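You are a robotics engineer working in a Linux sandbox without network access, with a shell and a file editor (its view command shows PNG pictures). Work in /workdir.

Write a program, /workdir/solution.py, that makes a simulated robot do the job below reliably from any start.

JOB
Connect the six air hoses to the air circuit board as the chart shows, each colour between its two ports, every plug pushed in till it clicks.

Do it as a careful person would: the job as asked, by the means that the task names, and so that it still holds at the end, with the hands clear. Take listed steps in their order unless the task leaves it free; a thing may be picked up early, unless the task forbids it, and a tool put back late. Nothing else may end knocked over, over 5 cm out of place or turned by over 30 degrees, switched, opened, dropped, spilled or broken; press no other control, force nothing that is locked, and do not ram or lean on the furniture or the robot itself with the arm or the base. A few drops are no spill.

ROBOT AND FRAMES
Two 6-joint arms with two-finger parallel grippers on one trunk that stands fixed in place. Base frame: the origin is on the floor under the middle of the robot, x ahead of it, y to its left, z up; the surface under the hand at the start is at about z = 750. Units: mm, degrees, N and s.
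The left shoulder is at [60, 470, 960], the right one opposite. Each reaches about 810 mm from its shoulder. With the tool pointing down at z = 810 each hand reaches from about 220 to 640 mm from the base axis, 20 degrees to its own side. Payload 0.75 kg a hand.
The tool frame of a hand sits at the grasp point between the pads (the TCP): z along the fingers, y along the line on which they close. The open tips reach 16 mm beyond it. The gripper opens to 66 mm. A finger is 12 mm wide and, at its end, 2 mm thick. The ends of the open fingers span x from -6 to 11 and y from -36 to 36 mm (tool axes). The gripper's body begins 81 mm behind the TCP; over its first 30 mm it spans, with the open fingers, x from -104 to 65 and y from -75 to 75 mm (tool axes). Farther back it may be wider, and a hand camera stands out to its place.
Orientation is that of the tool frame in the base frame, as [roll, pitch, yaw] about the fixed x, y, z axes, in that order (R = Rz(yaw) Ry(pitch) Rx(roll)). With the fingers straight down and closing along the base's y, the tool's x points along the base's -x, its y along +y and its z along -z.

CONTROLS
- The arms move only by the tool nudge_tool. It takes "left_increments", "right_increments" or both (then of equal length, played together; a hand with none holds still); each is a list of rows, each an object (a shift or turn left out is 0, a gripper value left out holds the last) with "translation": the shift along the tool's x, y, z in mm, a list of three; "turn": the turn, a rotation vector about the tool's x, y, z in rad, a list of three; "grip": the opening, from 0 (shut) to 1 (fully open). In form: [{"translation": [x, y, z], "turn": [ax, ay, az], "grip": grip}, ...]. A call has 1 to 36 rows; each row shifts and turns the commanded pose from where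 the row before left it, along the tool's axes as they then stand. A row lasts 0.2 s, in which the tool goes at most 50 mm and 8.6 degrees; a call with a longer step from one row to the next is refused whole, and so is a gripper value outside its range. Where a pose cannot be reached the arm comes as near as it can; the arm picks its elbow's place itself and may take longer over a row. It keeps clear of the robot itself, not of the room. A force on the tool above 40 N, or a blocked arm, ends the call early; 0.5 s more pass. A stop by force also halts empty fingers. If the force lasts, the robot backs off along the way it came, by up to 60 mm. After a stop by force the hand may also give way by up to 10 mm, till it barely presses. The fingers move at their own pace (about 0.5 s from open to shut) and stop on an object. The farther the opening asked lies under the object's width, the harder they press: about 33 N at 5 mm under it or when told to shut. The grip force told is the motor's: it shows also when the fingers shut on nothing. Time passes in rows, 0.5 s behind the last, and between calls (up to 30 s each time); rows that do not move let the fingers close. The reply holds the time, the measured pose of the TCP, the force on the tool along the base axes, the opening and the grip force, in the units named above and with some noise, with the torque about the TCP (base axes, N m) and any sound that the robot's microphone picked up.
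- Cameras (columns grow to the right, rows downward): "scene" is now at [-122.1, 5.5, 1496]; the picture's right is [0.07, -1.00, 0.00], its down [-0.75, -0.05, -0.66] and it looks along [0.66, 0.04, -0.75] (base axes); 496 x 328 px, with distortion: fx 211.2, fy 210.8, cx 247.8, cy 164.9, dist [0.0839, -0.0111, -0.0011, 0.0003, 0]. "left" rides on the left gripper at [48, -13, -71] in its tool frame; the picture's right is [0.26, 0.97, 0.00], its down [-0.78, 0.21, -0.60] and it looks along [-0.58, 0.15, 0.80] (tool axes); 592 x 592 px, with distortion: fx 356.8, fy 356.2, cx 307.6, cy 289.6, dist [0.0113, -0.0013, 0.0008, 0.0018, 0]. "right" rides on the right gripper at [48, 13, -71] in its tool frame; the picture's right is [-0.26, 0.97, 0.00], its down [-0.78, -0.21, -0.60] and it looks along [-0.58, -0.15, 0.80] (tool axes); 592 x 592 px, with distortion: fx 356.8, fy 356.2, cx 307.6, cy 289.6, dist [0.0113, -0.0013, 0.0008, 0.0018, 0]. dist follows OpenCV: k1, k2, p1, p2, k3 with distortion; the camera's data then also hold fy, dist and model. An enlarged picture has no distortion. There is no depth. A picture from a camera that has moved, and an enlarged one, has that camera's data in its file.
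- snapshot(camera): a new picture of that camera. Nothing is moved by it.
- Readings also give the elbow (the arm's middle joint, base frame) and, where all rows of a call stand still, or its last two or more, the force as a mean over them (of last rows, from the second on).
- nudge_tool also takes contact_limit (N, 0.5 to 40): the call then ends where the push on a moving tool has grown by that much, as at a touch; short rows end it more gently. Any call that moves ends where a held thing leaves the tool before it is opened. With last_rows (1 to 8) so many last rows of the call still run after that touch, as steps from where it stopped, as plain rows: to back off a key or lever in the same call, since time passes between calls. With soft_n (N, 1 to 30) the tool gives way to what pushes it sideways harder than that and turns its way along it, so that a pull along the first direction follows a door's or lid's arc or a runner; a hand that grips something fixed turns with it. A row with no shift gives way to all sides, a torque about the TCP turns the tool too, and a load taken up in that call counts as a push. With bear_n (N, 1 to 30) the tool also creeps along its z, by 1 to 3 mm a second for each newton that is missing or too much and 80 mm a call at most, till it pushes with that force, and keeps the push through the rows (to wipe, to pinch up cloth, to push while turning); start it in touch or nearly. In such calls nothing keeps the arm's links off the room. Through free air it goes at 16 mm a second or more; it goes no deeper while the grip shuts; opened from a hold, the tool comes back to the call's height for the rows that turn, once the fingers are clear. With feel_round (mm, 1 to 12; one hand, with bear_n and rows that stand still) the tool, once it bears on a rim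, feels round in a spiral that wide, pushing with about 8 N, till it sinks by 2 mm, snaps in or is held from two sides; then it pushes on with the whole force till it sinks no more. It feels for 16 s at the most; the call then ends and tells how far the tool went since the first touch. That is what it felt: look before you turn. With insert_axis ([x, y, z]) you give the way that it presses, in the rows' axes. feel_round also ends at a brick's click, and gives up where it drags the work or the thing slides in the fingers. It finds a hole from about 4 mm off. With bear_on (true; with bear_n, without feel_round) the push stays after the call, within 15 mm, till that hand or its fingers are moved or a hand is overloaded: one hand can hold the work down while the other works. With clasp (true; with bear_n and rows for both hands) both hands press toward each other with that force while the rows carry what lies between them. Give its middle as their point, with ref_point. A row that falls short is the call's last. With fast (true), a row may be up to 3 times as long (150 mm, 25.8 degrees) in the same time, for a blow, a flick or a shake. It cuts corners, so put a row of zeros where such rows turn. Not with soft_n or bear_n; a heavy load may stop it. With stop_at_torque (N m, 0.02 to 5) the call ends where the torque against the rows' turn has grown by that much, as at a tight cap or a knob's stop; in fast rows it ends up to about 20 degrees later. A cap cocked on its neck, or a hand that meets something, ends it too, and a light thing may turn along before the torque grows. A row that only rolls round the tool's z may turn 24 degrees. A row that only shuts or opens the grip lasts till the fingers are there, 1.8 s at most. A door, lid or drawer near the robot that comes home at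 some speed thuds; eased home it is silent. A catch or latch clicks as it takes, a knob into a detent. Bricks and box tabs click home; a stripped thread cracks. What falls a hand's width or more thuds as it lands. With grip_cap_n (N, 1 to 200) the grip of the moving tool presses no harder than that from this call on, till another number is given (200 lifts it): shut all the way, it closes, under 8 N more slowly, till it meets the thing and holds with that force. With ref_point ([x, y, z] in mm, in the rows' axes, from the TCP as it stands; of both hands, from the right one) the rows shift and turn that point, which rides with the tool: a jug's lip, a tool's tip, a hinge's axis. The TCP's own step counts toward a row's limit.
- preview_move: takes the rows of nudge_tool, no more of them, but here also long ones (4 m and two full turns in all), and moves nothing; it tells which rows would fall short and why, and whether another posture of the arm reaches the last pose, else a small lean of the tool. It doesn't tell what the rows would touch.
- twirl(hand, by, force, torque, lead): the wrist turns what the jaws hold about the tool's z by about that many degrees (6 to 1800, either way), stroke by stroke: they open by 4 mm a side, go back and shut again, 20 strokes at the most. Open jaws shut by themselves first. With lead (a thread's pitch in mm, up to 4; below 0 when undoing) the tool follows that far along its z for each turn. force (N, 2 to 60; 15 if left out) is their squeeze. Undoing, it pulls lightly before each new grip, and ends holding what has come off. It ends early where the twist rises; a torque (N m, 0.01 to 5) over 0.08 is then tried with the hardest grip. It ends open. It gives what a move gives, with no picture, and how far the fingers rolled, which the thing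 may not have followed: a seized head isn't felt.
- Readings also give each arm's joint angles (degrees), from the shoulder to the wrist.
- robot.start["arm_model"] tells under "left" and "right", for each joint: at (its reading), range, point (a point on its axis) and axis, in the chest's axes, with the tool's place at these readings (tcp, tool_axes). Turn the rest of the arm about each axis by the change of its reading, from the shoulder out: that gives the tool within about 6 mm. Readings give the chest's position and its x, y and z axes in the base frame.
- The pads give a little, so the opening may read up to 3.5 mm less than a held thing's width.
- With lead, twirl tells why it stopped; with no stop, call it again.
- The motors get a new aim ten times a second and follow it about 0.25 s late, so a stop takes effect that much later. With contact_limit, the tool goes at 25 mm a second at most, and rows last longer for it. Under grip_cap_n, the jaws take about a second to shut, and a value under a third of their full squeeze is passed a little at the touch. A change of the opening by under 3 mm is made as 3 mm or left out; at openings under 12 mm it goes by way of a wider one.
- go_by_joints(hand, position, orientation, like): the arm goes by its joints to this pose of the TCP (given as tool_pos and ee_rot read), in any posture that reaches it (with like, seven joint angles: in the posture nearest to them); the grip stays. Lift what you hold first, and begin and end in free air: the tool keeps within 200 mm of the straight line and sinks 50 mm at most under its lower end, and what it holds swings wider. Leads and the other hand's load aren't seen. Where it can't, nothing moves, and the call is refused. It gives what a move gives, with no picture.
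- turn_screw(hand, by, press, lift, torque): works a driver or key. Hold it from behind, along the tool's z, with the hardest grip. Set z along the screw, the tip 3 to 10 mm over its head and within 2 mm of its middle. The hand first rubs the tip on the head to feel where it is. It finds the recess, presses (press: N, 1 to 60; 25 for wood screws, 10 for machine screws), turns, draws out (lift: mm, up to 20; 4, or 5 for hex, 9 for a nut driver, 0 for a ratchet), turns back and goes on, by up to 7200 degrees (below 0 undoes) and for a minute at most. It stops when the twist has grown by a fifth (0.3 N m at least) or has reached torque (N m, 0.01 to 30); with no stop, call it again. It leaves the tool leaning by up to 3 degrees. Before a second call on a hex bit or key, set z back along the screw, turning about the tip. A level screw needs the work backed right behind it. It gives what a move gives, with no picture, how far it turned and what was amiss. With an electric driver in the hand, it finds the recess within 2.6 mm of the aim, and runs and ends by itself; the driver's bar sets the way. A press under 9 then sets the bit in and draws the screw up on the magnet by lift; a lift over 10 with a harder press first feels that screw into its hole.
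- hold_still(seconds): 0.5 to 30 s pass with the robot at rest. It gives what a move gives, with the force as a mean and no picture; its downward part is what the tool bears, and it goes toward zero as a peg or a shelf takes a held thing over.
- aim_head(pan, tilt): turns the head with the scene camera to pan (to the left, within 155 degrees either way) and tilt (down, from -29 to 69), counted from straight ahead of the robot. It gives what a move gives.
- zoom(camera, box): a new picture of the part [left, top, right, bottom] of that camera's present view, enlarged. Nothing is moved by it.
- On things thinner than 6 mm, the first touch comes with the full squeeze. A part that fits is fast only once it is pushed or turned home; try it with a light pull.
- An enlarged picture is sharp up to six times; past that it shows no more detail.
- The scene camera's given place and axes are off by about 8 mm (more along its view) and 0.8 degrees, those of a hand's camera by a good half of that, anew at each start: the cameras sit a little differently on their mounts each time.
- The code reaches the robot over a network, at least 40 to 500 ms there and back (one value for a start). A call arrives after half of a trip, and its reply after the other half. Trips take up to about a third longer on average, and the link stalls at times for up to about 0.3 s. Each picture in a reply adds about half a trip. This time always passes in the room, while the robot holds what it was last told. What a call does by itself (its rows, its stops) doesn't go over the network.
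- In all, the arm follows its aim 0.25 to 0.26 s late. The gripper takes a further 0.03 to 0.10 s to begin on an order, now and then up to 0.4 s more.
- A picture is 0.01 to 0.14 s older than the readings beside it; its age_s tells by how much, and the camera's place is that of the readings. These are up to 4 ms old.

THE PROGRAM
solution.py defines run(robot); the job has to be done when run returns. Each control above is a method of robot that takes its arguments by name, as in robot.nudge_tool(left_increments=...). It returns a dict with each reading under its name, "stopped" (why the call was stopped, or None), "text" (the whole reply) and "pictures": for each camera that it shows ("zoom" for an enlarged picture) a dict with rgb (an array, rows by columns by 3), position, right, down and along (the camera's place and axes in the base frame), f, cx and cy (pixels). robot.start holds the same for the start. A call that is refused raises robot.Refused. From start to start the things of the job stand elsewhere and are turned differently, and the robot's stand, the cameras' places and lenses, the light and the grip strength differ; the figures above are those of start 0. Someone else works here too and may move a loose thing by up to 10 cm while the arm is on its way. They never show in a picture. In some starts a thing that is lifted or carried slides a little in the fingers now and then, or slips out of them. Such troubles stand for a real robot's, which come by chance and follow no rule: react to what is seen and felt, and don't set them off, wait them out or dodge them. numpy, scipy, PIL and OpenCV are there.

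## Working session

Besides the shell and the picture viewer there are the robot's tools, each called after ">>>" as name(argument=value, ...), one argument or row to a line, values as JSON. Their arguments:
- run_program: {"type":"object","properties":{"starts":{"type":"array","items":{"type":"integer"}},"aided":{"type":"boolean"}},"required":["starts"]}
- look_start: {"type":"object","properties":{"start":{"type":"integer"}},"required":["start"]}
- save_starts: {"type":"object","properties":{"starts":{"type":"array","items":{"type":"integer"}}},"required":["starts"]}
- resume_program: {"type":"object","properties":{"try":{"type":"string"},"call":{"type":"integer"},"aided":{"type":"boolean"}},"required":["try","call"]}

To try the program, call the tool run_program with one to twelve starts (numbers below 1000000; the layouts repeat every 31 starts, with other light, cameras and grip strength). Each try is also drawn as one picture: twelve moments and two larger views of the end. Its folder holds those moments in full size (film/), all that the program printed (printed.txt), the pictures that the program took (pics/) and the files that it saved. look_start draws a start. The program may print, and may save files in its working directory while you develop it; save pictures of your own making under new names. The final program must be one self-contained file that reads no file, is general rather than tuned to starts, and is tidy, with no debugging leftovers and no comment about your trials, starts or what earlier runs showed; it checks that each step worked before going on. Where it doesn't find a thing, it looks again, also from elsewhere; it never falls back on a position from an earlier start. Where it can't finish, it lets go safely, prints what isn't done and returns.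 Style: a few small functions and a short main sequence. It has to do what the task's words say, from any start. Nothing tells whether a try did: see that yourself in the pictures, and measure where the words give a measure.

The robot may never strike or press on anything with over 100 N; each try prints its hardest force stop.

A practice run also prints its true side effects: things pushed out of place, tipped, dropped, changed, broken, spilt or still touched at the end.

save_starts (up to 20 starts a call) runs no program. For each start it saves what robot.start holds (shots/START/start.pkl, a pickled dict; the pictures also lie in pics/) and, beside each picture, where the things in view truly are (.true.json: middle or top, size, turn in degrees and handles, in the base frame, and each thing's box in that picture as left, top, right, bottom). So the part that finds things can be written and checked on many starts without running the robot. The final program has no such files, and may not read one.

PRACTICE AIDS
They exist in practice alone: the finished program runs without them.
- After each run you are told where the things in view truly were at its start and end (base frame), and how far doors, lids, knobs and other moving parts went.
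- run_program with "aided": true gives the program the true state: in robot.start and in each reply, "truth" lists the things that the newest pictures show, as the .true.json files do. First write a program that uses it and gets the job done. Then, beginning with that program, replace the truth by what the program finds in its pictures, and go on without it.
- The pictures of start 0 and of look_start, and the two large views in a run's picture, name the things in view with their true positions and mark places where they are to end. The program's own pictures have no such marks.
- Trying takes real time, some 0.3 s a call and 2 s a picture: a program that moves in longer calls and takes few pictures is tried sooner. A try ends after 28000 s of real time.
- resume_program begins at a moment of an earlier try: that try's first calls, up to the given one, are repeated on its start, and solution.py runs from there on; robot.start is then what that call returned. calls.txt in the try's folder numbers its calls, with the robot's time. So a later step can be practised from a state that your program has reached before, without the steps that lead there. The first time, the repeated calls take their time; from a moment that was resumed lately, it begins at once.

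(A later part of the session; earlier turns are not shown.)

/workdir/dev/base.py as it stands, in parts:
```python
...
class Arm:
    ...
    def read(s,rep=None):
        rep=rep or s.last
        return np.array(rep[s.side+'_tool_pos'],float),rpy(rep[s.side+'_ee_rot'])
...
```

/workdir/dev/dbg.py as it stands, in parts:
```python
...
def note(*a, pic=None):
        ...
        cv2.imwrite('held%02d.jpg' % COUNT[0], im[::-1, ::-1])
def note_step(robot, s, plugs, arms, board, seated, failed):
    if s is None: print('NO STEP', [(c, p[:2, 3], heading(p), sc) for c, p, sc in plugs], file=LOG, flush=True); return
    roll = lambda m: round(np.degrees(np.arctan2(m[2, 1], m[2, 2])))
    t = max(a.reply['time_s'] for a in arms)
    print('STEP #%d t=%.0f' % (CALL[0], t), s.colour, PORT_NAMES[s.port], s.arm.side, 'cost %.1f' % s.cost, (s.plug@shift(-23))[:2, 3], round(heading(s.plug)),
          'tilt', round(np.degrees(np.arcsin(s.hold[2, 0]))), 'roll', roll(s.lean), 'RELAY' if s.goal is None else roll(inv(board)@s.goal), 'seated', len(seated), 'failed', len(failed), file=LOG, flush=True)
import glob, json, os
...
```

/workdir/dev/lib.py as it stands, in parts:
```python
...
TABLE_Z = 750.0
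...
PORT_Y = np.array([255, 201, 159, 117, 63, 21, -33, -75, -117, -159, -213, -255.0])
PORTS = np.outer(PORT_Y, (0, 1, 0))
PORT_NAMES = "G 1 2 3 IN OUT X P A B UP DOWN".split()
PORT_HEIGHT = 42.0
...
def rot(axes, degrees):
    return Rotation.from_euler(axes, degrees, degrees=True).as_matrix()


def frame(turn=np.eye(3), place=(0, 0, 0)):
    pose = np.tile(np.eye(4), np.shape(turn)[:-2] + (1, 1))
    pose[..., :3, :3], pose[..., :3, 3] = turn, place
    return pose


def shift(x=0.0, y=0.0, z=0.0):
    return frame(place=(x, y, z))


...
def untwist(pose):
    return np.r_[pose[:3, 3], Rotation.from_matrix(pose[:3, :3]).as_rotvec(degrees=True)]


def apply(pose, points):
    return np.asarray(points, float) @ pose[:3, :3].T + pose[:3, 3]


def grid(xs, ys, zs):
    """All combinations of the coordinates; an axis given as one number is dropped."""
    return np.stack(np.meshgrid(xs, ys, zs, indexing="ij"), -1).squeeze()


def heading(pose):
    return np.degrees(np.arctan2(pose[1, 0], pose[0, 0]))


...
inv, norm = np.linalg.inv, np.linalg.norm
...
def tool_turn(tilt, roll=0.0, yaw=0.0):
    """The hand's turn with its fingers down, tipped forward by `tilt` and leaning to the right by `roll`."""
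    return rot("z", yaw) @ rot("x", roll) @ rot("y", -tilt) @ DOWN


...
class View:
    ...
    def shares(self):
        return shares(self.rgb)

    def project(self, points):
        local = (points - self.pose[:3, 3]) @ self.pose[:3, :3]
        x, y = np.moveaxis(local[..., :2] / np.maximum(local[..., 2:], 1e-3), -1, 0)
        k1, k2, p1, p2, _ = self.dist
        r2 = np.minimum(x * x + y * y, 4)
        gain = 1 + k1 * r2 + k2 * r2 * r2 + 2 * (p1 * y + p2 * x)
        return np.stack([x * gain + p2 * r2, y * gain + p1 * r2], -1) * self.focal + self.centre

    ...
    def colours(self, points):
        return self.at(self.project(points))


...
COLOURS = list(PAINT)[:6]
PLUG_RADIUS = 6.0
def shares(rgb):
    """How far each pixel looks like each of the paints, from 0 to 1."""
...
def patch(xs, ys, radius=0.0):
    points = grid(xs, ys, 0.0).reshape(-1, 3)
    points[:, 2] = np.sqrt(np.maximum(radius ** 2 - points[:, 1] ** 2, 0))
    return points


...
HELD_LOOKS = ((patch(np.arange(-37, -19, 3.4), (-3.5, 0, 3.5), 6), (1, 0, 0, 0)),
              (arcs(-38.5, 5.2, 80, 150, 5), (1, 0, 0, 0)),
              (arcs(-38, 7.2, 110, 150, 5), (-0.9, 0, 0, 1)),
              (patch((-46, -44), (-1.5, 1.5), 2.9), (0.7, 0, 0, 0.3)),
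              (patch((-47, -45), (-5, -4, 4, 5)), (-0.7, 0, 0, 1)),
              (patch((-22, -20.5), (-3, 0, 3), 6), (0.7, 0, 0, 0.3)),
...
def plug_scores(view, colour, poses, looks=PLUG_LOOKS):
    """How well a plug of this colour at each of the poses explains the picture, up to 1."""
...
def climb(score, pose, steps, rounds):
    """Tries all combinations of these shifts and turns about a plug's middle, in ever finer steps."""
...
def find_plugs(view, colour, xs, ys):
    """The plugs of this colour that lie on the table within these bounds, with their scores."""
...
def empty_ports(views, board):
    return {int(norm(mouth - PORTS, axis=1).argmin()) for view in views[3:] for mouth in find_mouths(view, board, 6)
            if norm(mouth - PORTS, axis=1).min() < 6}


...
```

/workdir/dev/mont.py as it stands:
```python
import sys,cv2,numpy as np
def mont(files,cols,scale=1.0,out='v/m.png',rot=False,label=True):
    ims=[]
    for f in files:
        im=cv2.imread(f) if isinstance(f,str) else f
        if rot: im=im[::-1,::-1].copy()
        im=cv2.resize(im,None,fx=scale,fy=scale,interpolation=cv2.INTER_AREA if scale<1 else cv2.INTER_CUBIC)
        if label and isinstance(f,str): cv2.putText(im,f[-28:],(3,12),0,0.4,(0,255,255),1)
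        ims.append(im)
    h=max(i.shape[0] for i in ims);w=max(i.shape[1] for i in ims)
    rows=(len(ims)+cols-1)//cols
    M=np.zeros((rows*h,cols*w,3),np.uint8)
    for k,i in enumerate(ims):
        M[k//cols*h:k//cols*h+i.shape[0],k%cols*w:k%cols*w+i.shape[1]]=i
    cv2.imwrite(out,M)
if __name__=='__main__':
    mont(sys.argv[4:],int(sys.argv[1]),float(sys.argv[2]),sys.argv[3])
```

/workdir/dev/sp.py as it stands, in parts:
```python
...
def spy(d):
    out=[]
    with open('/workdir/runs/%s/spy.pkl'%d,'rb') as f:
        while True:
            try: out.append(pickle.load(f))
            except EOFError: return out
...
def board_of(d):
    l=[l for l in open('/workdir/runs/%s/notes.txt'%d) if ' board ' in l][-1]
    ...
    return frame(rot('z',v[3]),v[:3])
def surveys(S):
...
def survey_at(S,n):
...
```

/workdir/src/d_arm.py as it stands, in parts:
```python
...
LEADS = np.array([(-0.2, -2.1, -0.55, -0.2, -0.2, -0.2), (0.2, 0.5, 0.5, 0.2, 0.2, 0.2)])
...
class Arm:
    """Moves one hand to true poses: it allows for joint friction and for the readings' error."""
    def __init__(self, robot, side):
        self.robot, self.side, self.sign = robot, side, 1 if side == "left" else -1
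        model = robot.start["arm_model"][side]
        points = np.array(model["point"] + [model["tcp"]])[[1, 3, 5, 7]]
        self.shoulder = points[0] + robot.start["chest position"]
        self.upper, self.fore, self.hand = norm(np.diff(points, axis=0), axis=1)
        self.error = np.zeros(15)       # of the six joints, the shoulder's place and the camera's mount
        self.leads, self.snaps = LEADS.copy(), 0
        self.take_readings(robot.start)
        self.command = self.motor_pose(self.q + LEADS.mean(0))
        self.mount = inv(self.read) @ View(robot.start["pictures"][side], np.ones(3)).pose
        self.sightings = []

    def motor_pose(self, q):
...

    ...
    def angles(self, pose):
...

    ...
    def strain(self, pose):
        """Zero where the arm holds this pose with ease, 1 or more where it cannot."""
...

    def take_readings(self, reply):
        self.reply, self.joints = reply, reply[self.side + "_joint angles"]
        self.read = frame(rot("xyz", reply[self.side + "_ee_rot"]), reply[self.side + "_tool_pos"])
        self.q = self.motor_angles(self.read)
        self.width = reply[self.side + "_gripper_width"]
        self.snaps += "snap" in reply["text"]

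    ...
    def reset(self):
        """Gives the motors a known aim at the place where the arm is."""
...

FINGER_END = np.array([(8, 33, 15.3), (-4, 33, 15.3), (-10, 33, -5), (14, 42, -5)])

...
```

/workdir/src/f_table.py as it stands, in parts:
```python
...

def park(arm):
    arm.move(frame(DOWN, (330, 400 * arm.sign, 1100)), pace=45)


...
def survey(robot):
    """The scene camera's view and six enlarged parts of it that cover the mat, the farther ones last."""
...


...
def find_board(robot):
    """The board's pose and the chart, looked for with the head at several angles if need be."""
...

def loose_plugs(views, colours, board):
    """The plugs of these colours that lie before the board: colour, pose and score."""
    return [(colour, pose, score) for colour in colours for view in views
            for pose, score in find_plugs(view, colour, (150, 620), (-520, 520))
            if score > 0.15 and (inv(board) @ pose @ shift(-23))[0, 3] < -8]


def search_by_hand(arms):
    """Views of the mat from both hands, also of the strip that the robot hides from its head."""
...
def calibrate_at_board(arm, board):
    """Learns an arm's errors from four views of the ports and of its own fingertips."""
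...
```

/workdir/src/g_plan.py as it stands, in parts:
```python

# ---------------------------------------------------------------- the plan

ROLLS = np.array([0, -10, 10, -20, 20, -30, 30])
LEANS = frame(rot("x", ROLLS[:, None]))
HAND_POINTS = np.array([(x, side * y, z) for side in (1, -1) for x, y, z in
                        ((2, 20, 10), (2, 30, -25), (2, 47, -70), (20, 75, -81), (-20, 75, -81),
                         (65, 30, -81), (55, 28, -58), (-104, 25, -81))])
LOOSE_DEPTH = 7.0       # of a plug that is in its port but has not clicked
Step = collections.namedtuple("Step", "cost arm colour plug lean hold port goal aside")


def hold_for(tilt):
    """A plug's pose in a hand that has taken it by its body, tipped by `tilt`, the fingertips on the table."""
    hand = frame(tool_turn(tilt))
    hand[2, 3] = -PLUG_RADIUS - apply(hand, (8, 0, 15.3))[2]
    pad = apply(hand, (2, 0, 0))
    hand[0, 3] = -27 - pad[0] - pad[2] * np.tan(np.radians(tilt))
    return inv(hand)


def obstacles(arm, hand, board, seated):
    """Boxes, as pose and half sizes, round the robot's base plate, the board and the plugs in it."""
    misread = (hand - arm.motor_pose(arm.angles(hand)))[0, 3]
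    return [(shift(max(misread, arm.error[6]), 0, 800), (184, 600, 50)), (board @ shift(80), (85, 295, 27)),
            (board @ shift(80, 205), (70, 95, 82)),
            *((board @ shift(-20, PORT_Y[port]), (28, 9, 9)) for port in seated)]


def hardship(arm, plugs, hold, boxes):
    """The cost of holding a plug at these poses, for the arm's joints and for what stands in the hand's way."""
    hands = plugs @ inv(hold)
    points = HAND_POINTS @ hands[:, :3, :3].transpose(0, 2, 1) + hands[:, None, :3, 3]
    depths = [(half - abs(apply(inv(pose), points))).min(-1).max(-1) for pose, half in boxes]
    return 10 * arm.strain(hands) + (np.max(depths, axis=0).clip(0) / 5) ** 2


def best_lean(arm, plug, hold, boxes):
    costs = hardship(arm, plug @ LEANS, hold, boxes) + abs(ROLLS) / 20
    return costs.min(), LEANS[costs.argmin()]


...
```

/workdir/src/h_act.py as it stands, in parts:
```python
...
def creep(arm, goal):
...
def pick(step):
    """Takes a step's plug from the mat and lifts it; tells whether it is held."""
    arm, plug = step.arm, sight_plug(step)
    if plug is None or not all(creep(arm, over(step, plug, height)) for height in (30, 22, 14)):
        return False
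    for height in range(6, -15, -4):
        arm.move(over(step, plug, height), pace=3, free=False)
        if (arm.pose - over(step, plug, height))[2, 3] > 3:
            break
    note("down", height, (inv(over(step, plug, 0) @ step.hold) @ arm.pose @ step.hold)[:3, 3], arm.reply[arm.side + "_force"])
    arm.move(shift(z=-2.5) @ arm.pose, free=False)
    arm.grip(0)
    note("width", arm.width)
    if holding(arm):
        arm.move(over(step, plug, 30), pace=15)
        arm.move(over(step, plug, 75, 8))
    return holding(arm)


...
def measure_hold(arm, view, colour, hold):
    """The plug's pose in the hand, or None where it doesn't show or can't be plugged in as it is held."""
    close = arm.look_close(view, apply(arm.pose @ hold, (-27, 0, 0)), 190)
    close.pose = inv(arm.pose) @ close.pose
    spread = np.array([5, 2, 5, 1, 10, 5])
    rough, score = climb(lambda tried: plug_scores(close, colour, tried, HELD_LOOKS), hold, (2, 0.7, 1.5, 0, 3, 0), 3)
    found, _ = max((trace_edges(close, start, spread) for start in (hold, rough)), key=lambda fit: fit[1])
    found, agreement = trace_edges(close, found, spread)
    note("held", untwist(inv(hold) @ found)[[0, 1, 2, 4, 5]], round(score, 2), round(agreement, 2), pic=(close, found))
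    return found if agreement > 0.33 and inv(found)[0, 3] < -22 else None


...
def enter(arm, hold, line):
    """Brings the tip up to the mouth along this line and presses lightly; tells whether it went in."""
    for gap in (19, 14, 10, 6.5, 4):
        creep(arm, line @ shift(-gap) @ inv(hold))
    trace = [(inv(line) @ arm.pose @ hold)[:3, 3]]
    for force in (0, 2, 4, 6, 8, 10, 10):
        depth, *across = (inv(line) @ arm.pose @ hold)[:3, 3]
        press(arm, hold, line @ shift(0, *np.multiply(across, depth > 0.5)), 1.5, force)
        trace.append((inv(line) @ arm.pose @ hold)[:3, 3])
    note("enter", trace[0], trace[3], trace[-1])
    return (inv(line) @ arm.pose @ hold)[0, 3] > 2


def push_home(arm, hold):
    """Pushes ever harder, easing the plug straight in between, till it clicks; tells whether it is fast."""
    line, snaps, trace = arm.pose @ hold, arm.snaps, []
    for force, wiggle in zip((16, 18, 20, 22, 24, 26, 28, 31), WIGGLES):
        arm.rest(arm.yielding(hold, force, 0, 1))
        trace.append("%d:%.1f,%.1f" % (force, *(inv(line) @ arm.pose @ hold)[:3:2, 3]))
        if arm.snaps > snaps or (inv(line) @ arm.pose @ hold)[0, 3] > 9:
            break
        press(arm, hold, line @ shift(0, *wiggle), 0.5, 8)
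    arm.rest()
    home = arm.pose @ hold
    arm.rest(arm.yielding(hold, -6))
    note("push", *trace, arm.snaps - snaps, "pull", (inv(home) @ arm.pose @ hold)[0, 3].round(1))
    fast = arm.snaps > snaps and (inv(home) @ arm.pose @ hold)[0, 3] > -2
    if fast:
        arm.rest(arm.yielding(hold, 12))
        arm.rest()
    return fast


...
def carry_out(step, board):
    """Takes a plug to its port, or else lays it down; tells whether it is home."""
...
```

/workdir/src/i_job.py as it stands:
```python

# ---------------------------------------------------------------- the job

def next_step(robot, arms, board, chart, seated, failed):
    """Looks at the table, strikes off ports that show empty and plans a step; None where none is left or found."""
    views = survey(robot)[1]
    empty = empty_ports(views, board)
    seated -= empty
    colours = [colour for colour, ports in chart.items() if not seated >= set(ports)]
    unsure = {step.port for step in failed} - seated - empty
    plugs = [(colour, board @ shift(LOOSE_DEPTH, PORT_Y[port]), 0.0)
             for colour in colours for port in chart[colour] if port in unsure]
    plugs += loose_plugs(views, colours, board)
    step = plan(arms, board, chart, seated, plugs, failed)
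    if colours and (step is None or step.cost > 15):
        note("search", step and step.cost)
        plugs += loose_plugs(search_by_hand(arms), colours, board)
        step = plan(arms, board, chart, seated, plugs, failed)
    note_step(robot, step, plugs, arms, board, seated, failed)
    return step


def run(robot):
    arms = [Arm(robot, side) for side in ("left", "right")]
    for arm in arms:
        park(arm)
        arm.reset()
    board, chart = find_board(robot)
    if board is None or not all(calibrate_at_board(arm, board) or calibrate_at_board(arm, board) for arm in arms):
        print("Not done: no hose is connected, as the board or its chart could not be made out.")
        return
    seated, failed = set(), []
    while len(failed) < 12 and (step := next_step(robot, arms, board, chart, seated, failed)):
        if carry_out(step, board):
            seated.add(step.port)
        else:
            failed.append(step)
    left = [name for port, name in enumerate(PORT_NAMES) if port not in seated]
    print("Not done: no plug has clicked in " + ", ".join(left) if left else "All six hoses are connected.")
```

View /workdir/v/m.png

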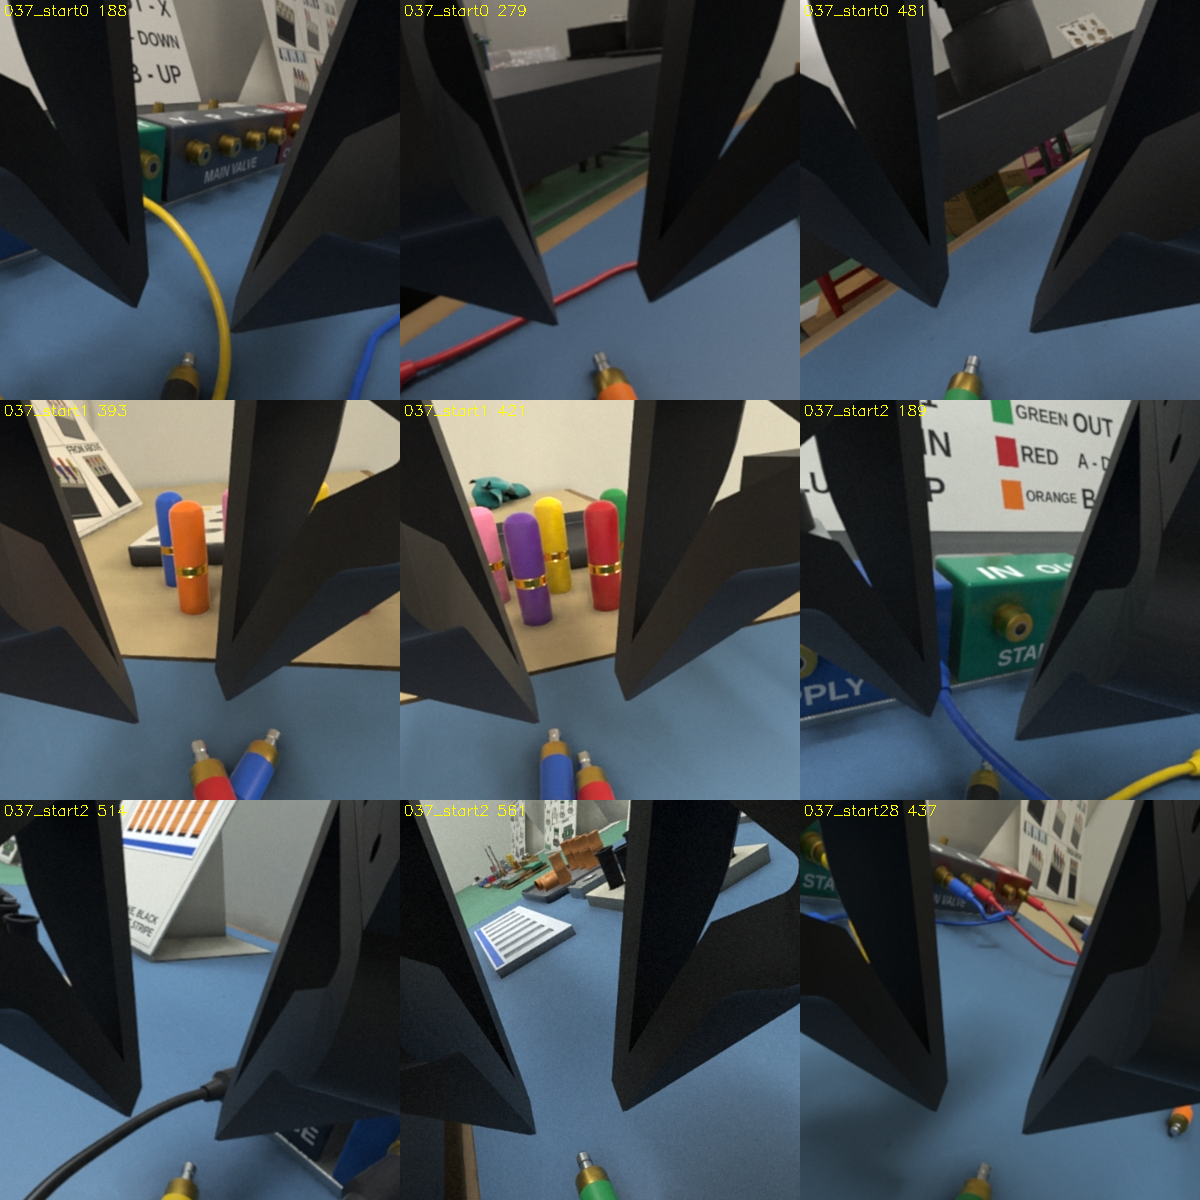

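```bash
cd /workdir && cat > /tmp/a.py <<'E'
import sys; sys.path.insert(0,'/workdir/dev')
from sp import *
CH={'black':(0,1),'yellow':(2,4),'blue':(3,7),'green':(5,6),'red':(8,11),'orange':(9,10)}
for d in ('037_start0','037_start1','037_start2','037_start28'):
    S=spy(d);B=board_of(d)
    ns=surveys(S)
    for n in (ns[1],ns[len(ns)//2],ns[-1]):
        sc,vs=survey_at(S,n)
        E=empty_ports(vs,B);out=[]
        for port in range(12):
            c=[c for c in CH if port in CH[c]][0]
            pose,s=max((climb(lambda t:plug_scores(v,c,t,HELD_LOOKS),B@shift(7,PORT_Y[port]),(2,1.2,0,0,0,0),2) for v in vs[3:]),key=lambda x:x[1])
            out.append('%s%2d/%4.1f'%('e' if port in E else ' ',100*s,(inv(B)@pose)[0,3]))
        print(d[-2:],n,*out)
E
python3 /tmp/a.py
```

```text
t0 32 e 0/13.0 e 0/13.0 e 0/13.0 e 0/ 7.0 e 0/13.0 e 0/ 6.0 e 0/13.0 e 0/13.0 e 0/13.0 e 0/13.0 e 0/13.0 e 0/13.0
t0 323  25/12.0  42/13.0  60/13.0 e 0/ 7.0  59/13.0 e 0/13.0 e 0/13.0 e 0/13.0 e 0/13.0 e62/ 4.0  57/13.0 e 0/13.0
t0 641  25/12.0  45/13.0  59/13.0  74/12.0  61/13.0 e75/ 4.0  77/13.0  65/12.0  86/13.0 e70/ 5.0   8/13.0   3/ 8.0
t1 32 e 1/13.0 e 0/13.0 e 0/13.0 e 0/ 7.0 e 0/13.0 e 0/ 7.0 e 0/13.0 e 0/13.0 e 0/13.0 e 0/13.0 e 0/10.0 e 0/ 7.0
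t1 463 e 1/13.0 e 0/13.0  60/13.0 e 0/ 7.0  48/13.0 e 0/13.0 e 0/13.0 e 0/13.0 e 0/13.0  40/13.0  23/13.0 e51/ 5.0
t1 897  31/12.0  42/12.0  59/13.0  60/12.0  59/13.0  73/12.0  73/12.0  62/13.0  50/13.0  47/13.0  23/13.0 e49/ 6.0
t2 32   0/13.0 e 0/13.0 e 0/13.0 e 0/ 8.0 e 0/13.0 e 0/12.0 e 0/13.0 e 0/13.0 e 0/13.0 e 0/13.0 e 0/13.0 e 0/13.0
t2 350  34/11.0  38/12.0 e 0/13.0  63/11.0 e 0/13.0 e 0/10.0 e 0/13.0  59/12.0 e 0/13.0  54/13.0  47/13.0 e 0/13.0
t2 671  26/12.0  36/12.0  69/13.0  70/11.0  64/13.0  68/13.0  76/12.0  61/12.0  72/13.0  55/13.0  47/13.0  56/13.0
28 32 e 0/13.0 e 0/13.0 e 0/13.0 e 0/ 9.0 e 0/13.0 e 0/ 9.0 e 0/13.0 e 0/ 6.0 e 0/13.0 e 0/13.0 e 0/13.0 e 0/13.0
28 470  22/12.0  33/13.0  46/13.0 e 0/ 8.0  54/13.0 e 0/ 9.0  70/13.0  66/12.0  73/13.0 e 0/13.0 e 0/13.0  55/13.0
28 834  21/12.0  25/13.0  56/13.0  65/13.0  49/13.0  77/13.0  74/13.0  55/13.0  66/13.0  59/13.0 e 0/13.0  59/13.0
```

```bash
cd /workdir && cat > dev/fin.py <<'E'
"""top view of the last survey of these runs"""
import sys; sys.path.insert(0,'/workdir/dev')
from sp import *
from mont import mont
ims=[]
for d in sys.argv[1:]:
    d,_,k=d.partition(':')
    S=spy(d);B=board_of(d)
    ns=surveys(S); n=ns[-1] if not k else max(x for x in ns if x<=int(k))
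    sc,vs=survey_at(S,n)
    P=apply(B,grid(np.arange(60,-300 if k else -190,-1.0),np.arange(320,-320,-1.0),-30))
    im=np.zeros(P.shape,np.float32)
    for v in (vs[0],vs[2],vs[1],vs[3],vs[5],vs[4]):
        c=v.colours(P); m=cv2.erode((c.min(-1)>0.01).astype('u1'),np.ones((5,5)))>0; im[m]=c[m]
    im=np.clip(im*sc.mat-6,0,255).astype('u1')[...,::-1].copy()
    cv2.putText(im,'%s #%d'%(d,n),(3,im.shape[0]-5),0,0.5,(0,255,255),1);ims.append(im)
mont(ims,2,1,'v/m.png')
E
python3 dev/fin.py 037_start0 037_start1 037_start2 037_start28
```

```text
(no output)
```

View /workdir/v/m.png

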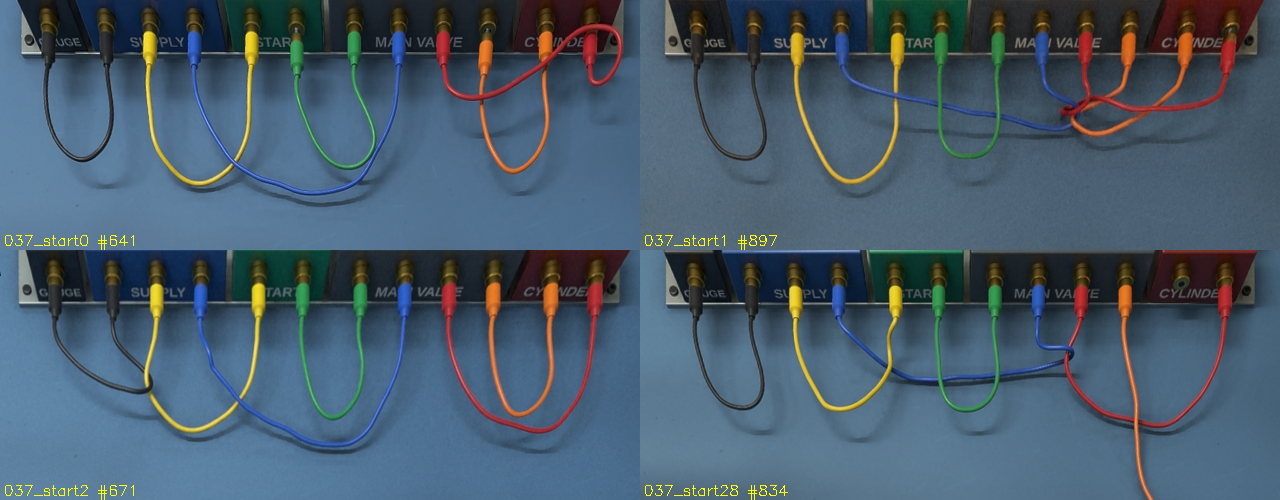

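```bash
cd /workdir && cat > /tmp/a.py <<'E'
import sys; sys.path.insert(0,'/workdir/dev')
from sp import *
from mont import mont
import time
ims=[]
PAL=np.array([(0,0,0),(0,255,255),(255,60,0),(0,200,0),(0,0,255),(0,128,255)])
for d in ('037_start0','037_start1','037_start2','037_start28'):
    S=spy(d);B=board_of(d)
    n=surveys(S)[1]
    sc,vs=survey_at(S,n)
    t=time.time()
    plane=apply(B,grid(np.arange(-15,-400,-1.0),np.arange(420,-420,-1.0),3-PORT_HEIGHT))
    M=np.max([cv2.remap(v.shares[...,:4],v.project(plane).astype(np.float32),None,1) for v in vs],0)
    M=np.dstack([M,np.max([cv2.remap(v.shares[...,4:6],v.project(plane).astype(np.float32),None,1) for v in vs],0)])
    masks=(M>0.4).astype('u1')
    k=cv2.getStructuringElement(cv2.MORPH_ELLIPSE,(13,13))
    closed=np.dstack([cv2.morphologyEx(masks[...,c],cv2.MORPH_CLOSE,k) for c in range(6)])-masks
    C=np.einsum('xya,xyb->ab',closed.astype(float),masks)
    print(d,time.time()-t);print(C)
    im=np.full(M.shape[:2]+(3,),200,'u1')
    for c in range(6): im[masks[...,c]>0]=PAL[c]
    im[(closed.any(-1))&masks.any(-1)]=(255,0,255)
    ims.append(im)
mont(ims,2,1,'v/m.png')
E
python3 /tmp/a.py
```

```text
037_start0 0.7299878597259521
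[[  0. 480.   0.   3. 420. 733.]
 [  0.   0.   0.   0.   0.   0.]
 [  0.   0.   0.   0.   0.   0.]
 [  0.   0.   0.   0.   0.   0.]
 [  3.   0.   0.   0.   0.  90.]
 [  0.   0.   0.   0.  51.   0.]]
037_start1 0.6544733047485352
[[   0.  296.    7.    3.  701. 1022.]
 [   0.    0.    0.    0.    0.    0.]
 [   0.    0.    0.    0.    0.    0.]
 [   0.    0.    0.    0.    0.    0.]
 [  42.    0.    0.    0.    0.   17.]
 [  62.    6.    0.    0.  233.    0.]]
037_start2 0.615386962890625
[[  0. 349.   0.   6. 406. 579.]
 [ 11.   0.   0.   0.   0.   2.]
 [  0.   0.   0.   0.   0.   0.]
 [  0.   0.   0.   0.   0.   0.]
 [  1.   0.   0.   0.   0.   4.]
 [ 20.   3.   0.   0.  19.   0.]]
037_start28 0.6138150691986084
[[  0. 335.   0.   0. 410.  73.]
 [  0.   0.   0.   0.   0.   0.]
 [  0.   0.   0.   0.   0.   0.]
 [  0.   0.   0.   0.   0.   0.]
 [  1.   0.   0.   0.   0.   2.]
 [  0.   0.   0.   0.  66.   0.]]
```

View /workdir/v/m.png

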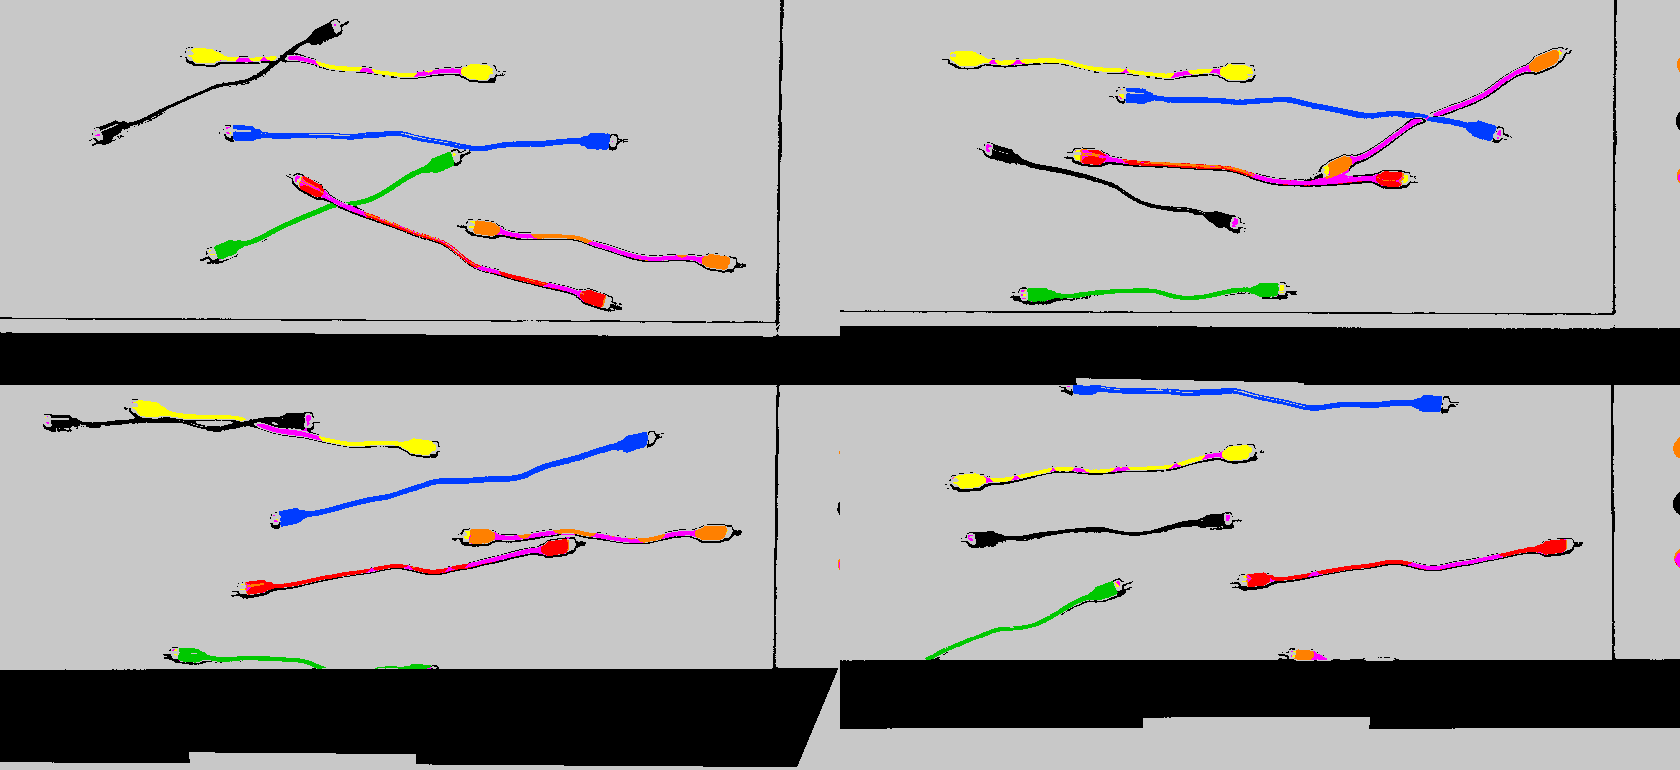

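```bash
cd /workdir && cp -r src /tmp/src_037 && python3 - <<'E'
import re
def sub(f,a,b):
    s=open(f).read(); assert s.count(a)==1,(f,a,s.count(a)); open(f,'w').write(s.replace(a,b))
# table
sub('src/f_table.py','''def loose_plugs(views, colours, board):
    """The plugs of these colours that lie before the board: colour, pose and score."""
    return [(colour, pose, score) for colour in colours for view in views
            for pose, score in find_plugs(view, colour, (150, 620), (-520, 520))
            if score > 0.15 and (inv(board) @ pose @ shift(-23))[0, 3] < -8]
''','''def plug_in_port(views, colour, mouth):
    """The pose of the plug that is in this port, home or not; or None."""
    pose, score = max((climb(lambda tried: plug_scores(view, colour, tried, HELD_LOOKS), mouth @ shift(LOOSE_DEPTH),
                             (2, 1.2, 0, 0, 0, 0), 2) for view in views), key=lambda found: found[1])
    return mouth @ shift((inv(mouth) @ pose)[0, 3]) if score > 0.03 else None


def open_ends(job, views):
    """The plugs that show and are not home, once for each port that they could go to."""
    ends = []
    for colour, ports in job.chart.items():
        inside = {port: plug_in_port(views[3:6], colour, job.board @ shift(*PORTS[port]))
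                  for port in set(ports) - job.seated}
        ends += [End(colour, pose, 0.3, port) for port, pose in inside.items() if pose is not None]
        for view in views if inside else ():
            ends += [End(colour, pose, score, port) for pose, score in find_plugs(view, colour, *MAT_BOUNDS)
                     for port in inside if score > 0.15 and (inv(job.board) @ pose @ shift(-23))[0, 3] < -8
                     and (inside[port] is None or len(inside) == 1)]
    return ends


def map_paints(views):
    """The shares of the six colours on the mat, seen from above in steps of a millimetre."""
    plane = grid(*(np.arange(*bounds) for bounds in MAT_BOUNDS), TABLE_Z + 3)
    return np.max([cv2.remap(view.shares[..., :6], view.project(plane).astype(np.float32), None, cv2.INTER_LINEAR)
                   for view in views], axis=0)


def on_map(layers, points):
    rows, cols = np.int32(points[:, :2] - MAT_BOUNDS[:, 0]).clip(0, np.array(layers.shape[:2]) - 1).T
    return layers[rows, cols]
''')
sub('src/f_table.py','''def park(arm):''','''MAT_BOUNDS = np.array([(150, 620), (-520, 520)])
LOOSE_DEPTH = 6.0       # of a plug that is in its port but has not clicked
Job = collections.namedtuple("Job", "arms board chart seated failed")
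End = collections.namedtuple("End", "colour plug score port")


def park(arm):''')
open('src/g_plan.py','w').write('''

# ---------------------------------------------------------------- the plan

ROLLS = np.array([0, -10, 10, -20, 20, -30, 30])
LEANS = frame(rot("x", ROLLS[:, None]))
FINGER_POINTS = [(2 + x * (6 - z / 6), 22 - z / 3, z) for x in (-1, 1) for z in range(10, -71, -10)]
BODY_POINTS = [(20, 75, -81), (-20, 75, -81), (65, 30, -81), (55, 28, -58), (-104, 25, -81)]
HAND_POINTS = np.array([(x, side * y, z) for x, y, z in FINGER_POINTS + BODY_POINTS for side in (1, -1)])
FINGER_ROOM = patch(range(-42, -11, 2), [*range(-19, -8, 2), *range(9, 20, 2)])
REVERSED = shift(-27) @ frame(rot("z", 180)) @ shift(27)
Step = collections.namedtuple("Step", "cost colour plug port arm lean hold goal aside")


def hold_for(tilt):
    """A plug's pose in a hand that has taken it by its body, tipped by `tilt`, the fingertips on the table."""
    hand = frame(tool_turn(tilt))
    hand[2, 3] = -PLUG_RADIUS - apply(hand, FINGERTIP)[2]
    pad = apply(hand, (2, 0, 0))
    hand[0, 3] = -27 - pad[0] - pad[2] * np.tan(np.radians(tilt))
    return inv(hand)


def obstacles(job, arm, hand):
    """Boxes, as pose and half sizes, round the robot's base plate, the board and the plugs in it."""
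    misread = (hand - arm.motor_pose(arm.angles(hand)))[0, 3]
    return [(shift(max(misread, arm.error[6]), 0, 800), (180, 600, 50)), (job.board @ shift(80), (85, 295, 27)),
            (job.board @ shift(80, 205), (70, 95, 82)),
            *((job.board @ shift(-20, PORT_Y[port]), (28, 9, 9)) for port in job.seated)]


def best_lean(arm, plug, hold, boxes):
    """The easiest lean in which to hold a plug at this pose, after its cost for the joints and for hindrances."""
    hands = plug @ LEANS @ inv(hold)
    points = HAND_POINTS @ hands[:, :3, :3].transpose(0, 2, 1) + hands[:, None, :3, 3]
    depths = np.max([(half - abs(apply(inv(pose), points))).min(-1).max(-1) for pose, half in boxes], axis=0)
    costs = 10 * arm.strain(hands) + (depths.clip(0) / 5) ** 2 + (ROLLS / 16) ** 2
    return costs.min(), LEANS[costs.argmin()]


def crowding(paints, colour, plug):
    """The cost of other hoses that lie where the fingers take a plug."""
    others = np.delete(on_map(paints, apply(plug, FINGER_ROOM)), COLOURS.index(colour), axis=1)
    return min(20 * others.max(1).mean(), 4)


def steps_for(job, paints, colour, plug, port):
    """The ways to bring a plug to its port, or to lay it down before it so that an arm can."""
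    other = sum(job.chart[colour]) - port
    side, mouth = np.sign(PORT_Y[port] - PORT_Y[other]), job.board @ shift(*PORTS[port])
    aside = min((mouth @ frame(rot("z", 75 * side), (x, y * side, PLUG_RADIUS - PORT_HEIGHT))
                 for x in (-150, -180, -120) for y in (35, 0, 70)), key=lambda spot: int(crowding(paints, colour, spot)))
    least, most = (-60, 300) if other in job.seated else (-200, 200)     # any other turn would loop the hose
    ways = ((mouth, np.eye(4), 0), (aside, np.eye(4), 8), (aside, REVERSED, 9))
    for arm, tilt, (goal, flip, cost) in itertools.product(job.arms, (15, 25, 35), ways):
        hold = hold_for(tilt) @ flip
        swing, *_, spin = arm.angles(plug @ inv(hold)) - arm.angles(goal @ inv(hold))
        bend = side * (swing - spin + heading(inv(mouth) @ goal))
        if least < bend < most and abs(untwist(inv(plug) @ goal)).max() > 25 * (goal is aside):
            boxes = obstacles(job, arm, plug @ inv(hold))
            (at_plug, lean), (at_goal, goal_lean) = (best_lean(arm, pose, hold, boxes) for pose in (plug, goal))
            cost += at_plug + at_goal + abs(tilt - 25) / 20 + crowding(paints, colour, plug)
            if other not in job.seated:
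                later, _ = best_lean(job.arms[int(side < 0)], job.board @ shift(*PORTS[other]), hold_for(25), boxes)
                cost += min(later, 3) + 5 * (bend < -30)
            if goal is mouth:
                yield Step(cost, colour, plug, port, arm, lean, hold, mouth @ goal_lean, aside)
            else:
                yield Step(cost, colour, plug, port, arm, lean, hold, None, aside @ goal_lean)


def waiting(job, paints, colour, ends):
    """How long a hose can wait: first comes one that is begun, then one that lies on top and near the board."""
    begun = [name for name, ports in job.chart.items() if job.seated & set(ports)]
    if colour in begun:
        return 0
    bodies = np.array([apply(end.plug, (-28, 0, 0)) for end in ends if end.colour == colour])
    shown = paints[..., [COLOURS.index(name) for name in (colour, *begun)]].sum(-1) > 0.3
    pieces = on_map(cv2.connectedComponents(np.uint8(shown))[1], bodies)
    return 10 + min(-apply(inv(job.board), bodies)[:, 0].max() / 8, 25) + 15 * (len(set(pieces)) > 1)


def repetition(step, earlier):
    """The cost of trying again what has failed."""
    if step.colour != earlier.colour or norm((step.plug - earlier.plug)[:3, 3]) > 20:
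        return 0
    return 3 + (step.arm is earlier.arm) * (1 + np.allclose(step.hold, earlier.hold))


def plan(job, views):
    """The best next step for the plugs that show in these views, if there is one."""
    ends, paints = open_ends(job, views), map_paints(views[:6])
    waits = {colour: waiting(job, paints, colour, ends) for colour in {end.colour for end in ends}}
    rated = [(step.cost + waits[colour] - 3 * score + sum(repetition(step, earlier) for earlier in job.failed), step)
             for colour, plug, score, port in ends for step in steps_for(job, paints, colour, plug, port)
             if step.cost < 40]
    note("waits", {c: round(w) for c, w in waits.items()})
    return min(rated, key=lambda pair: pair[0], default=(0, None))[1]
''')
sub('src/d_arm.py','''FINGER_END = np.array(''','''FINGERTIP = (8, 0, 15.3)        # the lowest corner, with the hand tipped forward
FINGER_END = np.array(''')
sub('src/h_act.py','''[2, 3] > 3:
            break
    note("down"''','''[2, 3] > max(3, height + 5):
            break
    note("down"''')
sub('src/h_act.py','''    return found if agreement > 0.33 and inv(found)[0, 3] < -22 else None''',
'''    firm = apply(inv(found), FINGERTIP)[2] < -3 and inv(found)[0, 3] < -22
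    return found if agreement > 0.33 and firm else None''')
sub('src/h_act.py','''def push_home(arm, hold):
    """Pushes ever harder, easing the plug straight in between, till it clicks; tells whether it is fast."""
    line, snaps, trace = arm.pose @ hold, arm.snaps, []''','''def push_home(arm, hold):
    """Pushes ever harder, easing the plug straight in between, till it clicks; tells whether it is fast."""
    line, trace = arm.pose @ hold, []''')
sub('src/h_act.py','if arm.snaps > snaps or (inv','if arm.clicked or (inv')
sub('src/h_act.py','arm.snaps - snaps, "pull"','arm.clicked, "pull"')
sub('src/h_act.py','fast = arm.snaps > snaps and','fast = arm.clicked and')
sub('src/h_act.py','''    for gap in (19, 14, 10, 6.5, 4):
        creep(arm, line @ shift(-gap) @ inv(hold))
''','''    for gap in (19, 14, 10, 6.5, 4):
        creep(arm, line @ shift(-gap) @ inv(hold))
    arm.clicked = False
''')
sub('src/d_arm.py','self.leads, self.snaps = LEADS.copy(), 0','self.leads, self.clicked = LEADS.copy(), False')
sub('src/d_arm.py','''self.snaps += "snap" in reply["text"]''','''self.clicked = ("snap" in reply["text"] or self.clicked) and "pop" not in reply["text"]''')
open('src/i_job.py','w').write('''

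# ---------------------------------------------------------------- the job

def next_step(robot, job):
    """Looks at the table, strikes off ports that show open and plans a step; None where none is left or found."""
    views = survey(robot)[1]
    job.seated.difference_update(open_ports(views, job.board))
    if len(job.seated) == len(PORTS):
        return None
    begun = [colour for colour, ports in job.chart.items() if len(job.seated & set(ports)) == 1]
    step = plan(job, views)
    if step is None or begun and step.colour not in begun:
        note("search", step and step.cost)
        step = plan(job, views + search_by_hand(job.arms))
    note_step(robot, step, job)
    return step


def run(robot):
    arms = [Arm(robot, side) for side in ("left", "right")]
    for arm in arms:
        park(arm)
        arm.reset()
    board, chart = find_board(robot)
    if board is None or not all(calibrate_at_board(arm, board) or calibrate_at_board(arm, board) for arm in arms):
        print("Not done: no hose is connected, as the board or its chart could not be made out.")
        return
    job = Job(arms, board, chart, set(), [])
    for _ in range(30):
        step = next_step(robot, job)
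        if step is None:
            break
        if carry_out(step, board):
            job.seated.add(step.port)
        else:
            job.failed.append(step)
    left = [name for port, name in enumerate(PORT_NAMES) if port not in job.seated]
    print("Not done: no plug has clicked in " + ", ".join(left) if left else "All six hoses are connected.")
''')
s=open('src/f_table.py').read().replace('empty_ports','open_ports'); open('src/f_table.py','w').write(s)
s=open('dev/dbg.py').read()
s=s.replace('def note_step(robot, s, plugs, arms, board, seated, failed):\n','def note_step(robot, s, job):\n    arms, board, _, seated, failed = job\n').replace("print('NO STEP', [(c, p[:2, 3], heading(p), sc) for c, p, sc in plugs], file","print('NO STEP', file")
s=s.replace("'RELAY' if s.goal is None","'RELAY'+' REV'*int(s.hold[0,0]>0) if s.goal is None").replace("'seated', len(seated)","'INPORT'*int(s.plug[2,3]>780), 'seated', len(seated)")
open('dev/dbg.py','w').write(s)
E
dev/mk.sh dev/dbg.py
cat > dev/pl.py <<'E'
"""offline planner on recorded surveys: pl.py run[:call] ..."""
import sys,time; sys.path.insert(0,'/workdir/dev')
from sp import *
CH={'black':[0,1],'yellow':[2,4],'blue':[3,7],'green':[5,6],'red':[8,11],'orange':[9,10]}
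class R: pass
def setup(d):
    S=spy(d);B=board_of(d);r=R();r.start=dict(S[0][2],pictures={k:dict(p,rgb=cv2.imdecode(p['rgb'],1)) for k,p in S[0][2]['pictures'].items()})
    arms=[Arm(r,s) for s in ('left','right')]
    L=[l for l in open('/workdir/runs/%s/notes.txt'%d) if re.match(r'\s+#\d+ \[',l)]
    for a,l in zip(arms,L): a.error=np.array(l.split('[')[1].split(']')[0].split(),float)
    return S,B,arms
if __name__=='__main__':
  for d in sys.argv[1:]:
    d,_,k=d.partition(':')
    S,B,arms=setup(d)
    for n in ([max(x for x in surveys(S) if x<=int(k))] if k else surveys(S)[1:]):
        sc,vs=survey_at(S,n)
        E=open_ports(vs,B)
        seated={p for c in CH for p in CH[c] if p not in E and plug_in_port(vs[3:],c,B@shift(*PORTS[p])) is not None}
        job=Job(arms,B,CH,seated,[]);W=[]
        lib.note=lambda *a:W.append(a[1]);t=time.time()
        s=plan(job,vs)
        roll=lambda m: round(np.degrees(np.arctan2(m[2,1],m[2,2])))
        print(d,n,'%.1fs'%(time.time()-t),len(seated),s and (s.colour,PORT_NAMES[s.port],s.arm.side,round(float(s.cost),1),(s.plug@shift(-23))[:3,3],round(heading(s.plug)),roll(s.lean),'RELAY'+' REV'*int(s.hold[0,0]>0) if s.goal is None else roll(s.goal)),W[0])
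E
python3 dev/pl.py 037_start0:33 037_start0:330 037_start0:660 037_start1:33 037_start1:386 037_start1:470 037_start2:33 037_start2:553 037_start28:33 037_start28:409 037_start28:525 037_start28:574 037_start28:840
```

```text
037_start0 32 8.9s 0 ('black', 'G', 'left', 0.1, array([412.8, 349.5, 756. ]), 110, 0, 0) {'green': 47, 'orange': 35, 'yellow': 34, 'red': 35, 'blue': 29, 'black': 16}
037_start0 323 5.7s 5 ('orange', 'B', 'right', 1.0, array([ 548. , -121.3,  792. ]), 1, 0, 0) {'blue': 29, 'green': 32, 'orange': 0, 'red': 35}
037_start0 641 1.8s 9 ('green', 'OUT', 'left', 1.4, array([546. ,  58.7, 792. ]), 1, 0, 0) {'green': 0, 'orange': 13}
037_start1 32 9.1s 0 ('yellow', '2', 'left', 2.8, array([462.4, 234. , 756. ]), 84, 0, 0) {'green': 35, 'orange': 35, 'yellow': 19, 'red': 32, 'blue': 24, 'black': 31}
037_start1 379 7.0s 4 ('red', 'DOWN', 'right', 4.1, array([ 432.8, -322.7,  756. ]), -61, 0, 0) {'blue': 41, 'green': 35, 'red': 25, 'black': 31}
037_start1 463 7.0s 4 ('red', 'DOWN', 'right', 2.8, array([ 529.8, -317.9,  792. ]), 1, 0, 0) {'blue': 39, 'green': 35, 'red': 28, 'black': 31}
037_start2 32 8.2s 0 ('black', 'G', 'left', 0.4, array([473.9, 247.3, 756. ]), 84, -10, 0) {'green': 35, 'orange': 31, 'yellow': 30, 'red': 32, 'blue': 19, 'black': 17}
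037_start2 546 1.2s 10 ('green', 'OUT', 'right', 8.6, array([243.5, 119.9, 756. ]), 84, 20, 0) {'green': 35}
037_start28 32 8.4s 0 ('blue', 'P', 'right', 4.2, array([ 457.2, -180. ,  756. ]), -90, 10, 0) {'green': 35, 'orange': 35, 'yellow': 21, 'red': 32, 'blue': 12, 'black': 29}
037_start28 402 3.4s 7 ('blue', '3', 'left', 11.4, array([465.2,  85.6, 756. ]), 102, -20, 0) {'blue': 0, 'green': 35, 'orange': 35}
037_start28 518 2.5s 9 ('blue', '3', 'left', 13.2, array([465.1,  85.6, 756. ]), 106, -20, 'RELAY REV') {'blue': 0, 'orange': 35}
037_start28 567 2.5s 10 ('orange', 'UP', 'right', 11.1, array([ 256.2, -217.4,  756. ]), -161, 10, 'RELAY REV') {'blue': 0, 'orange': 0}
037_start28 834 1.1s 11 ('orange', 'UP', 'right', 11.1, array([ 256.2, -217.4,  756. ]), -161, 10, 'RELAY REV') {'orange': 0}
```

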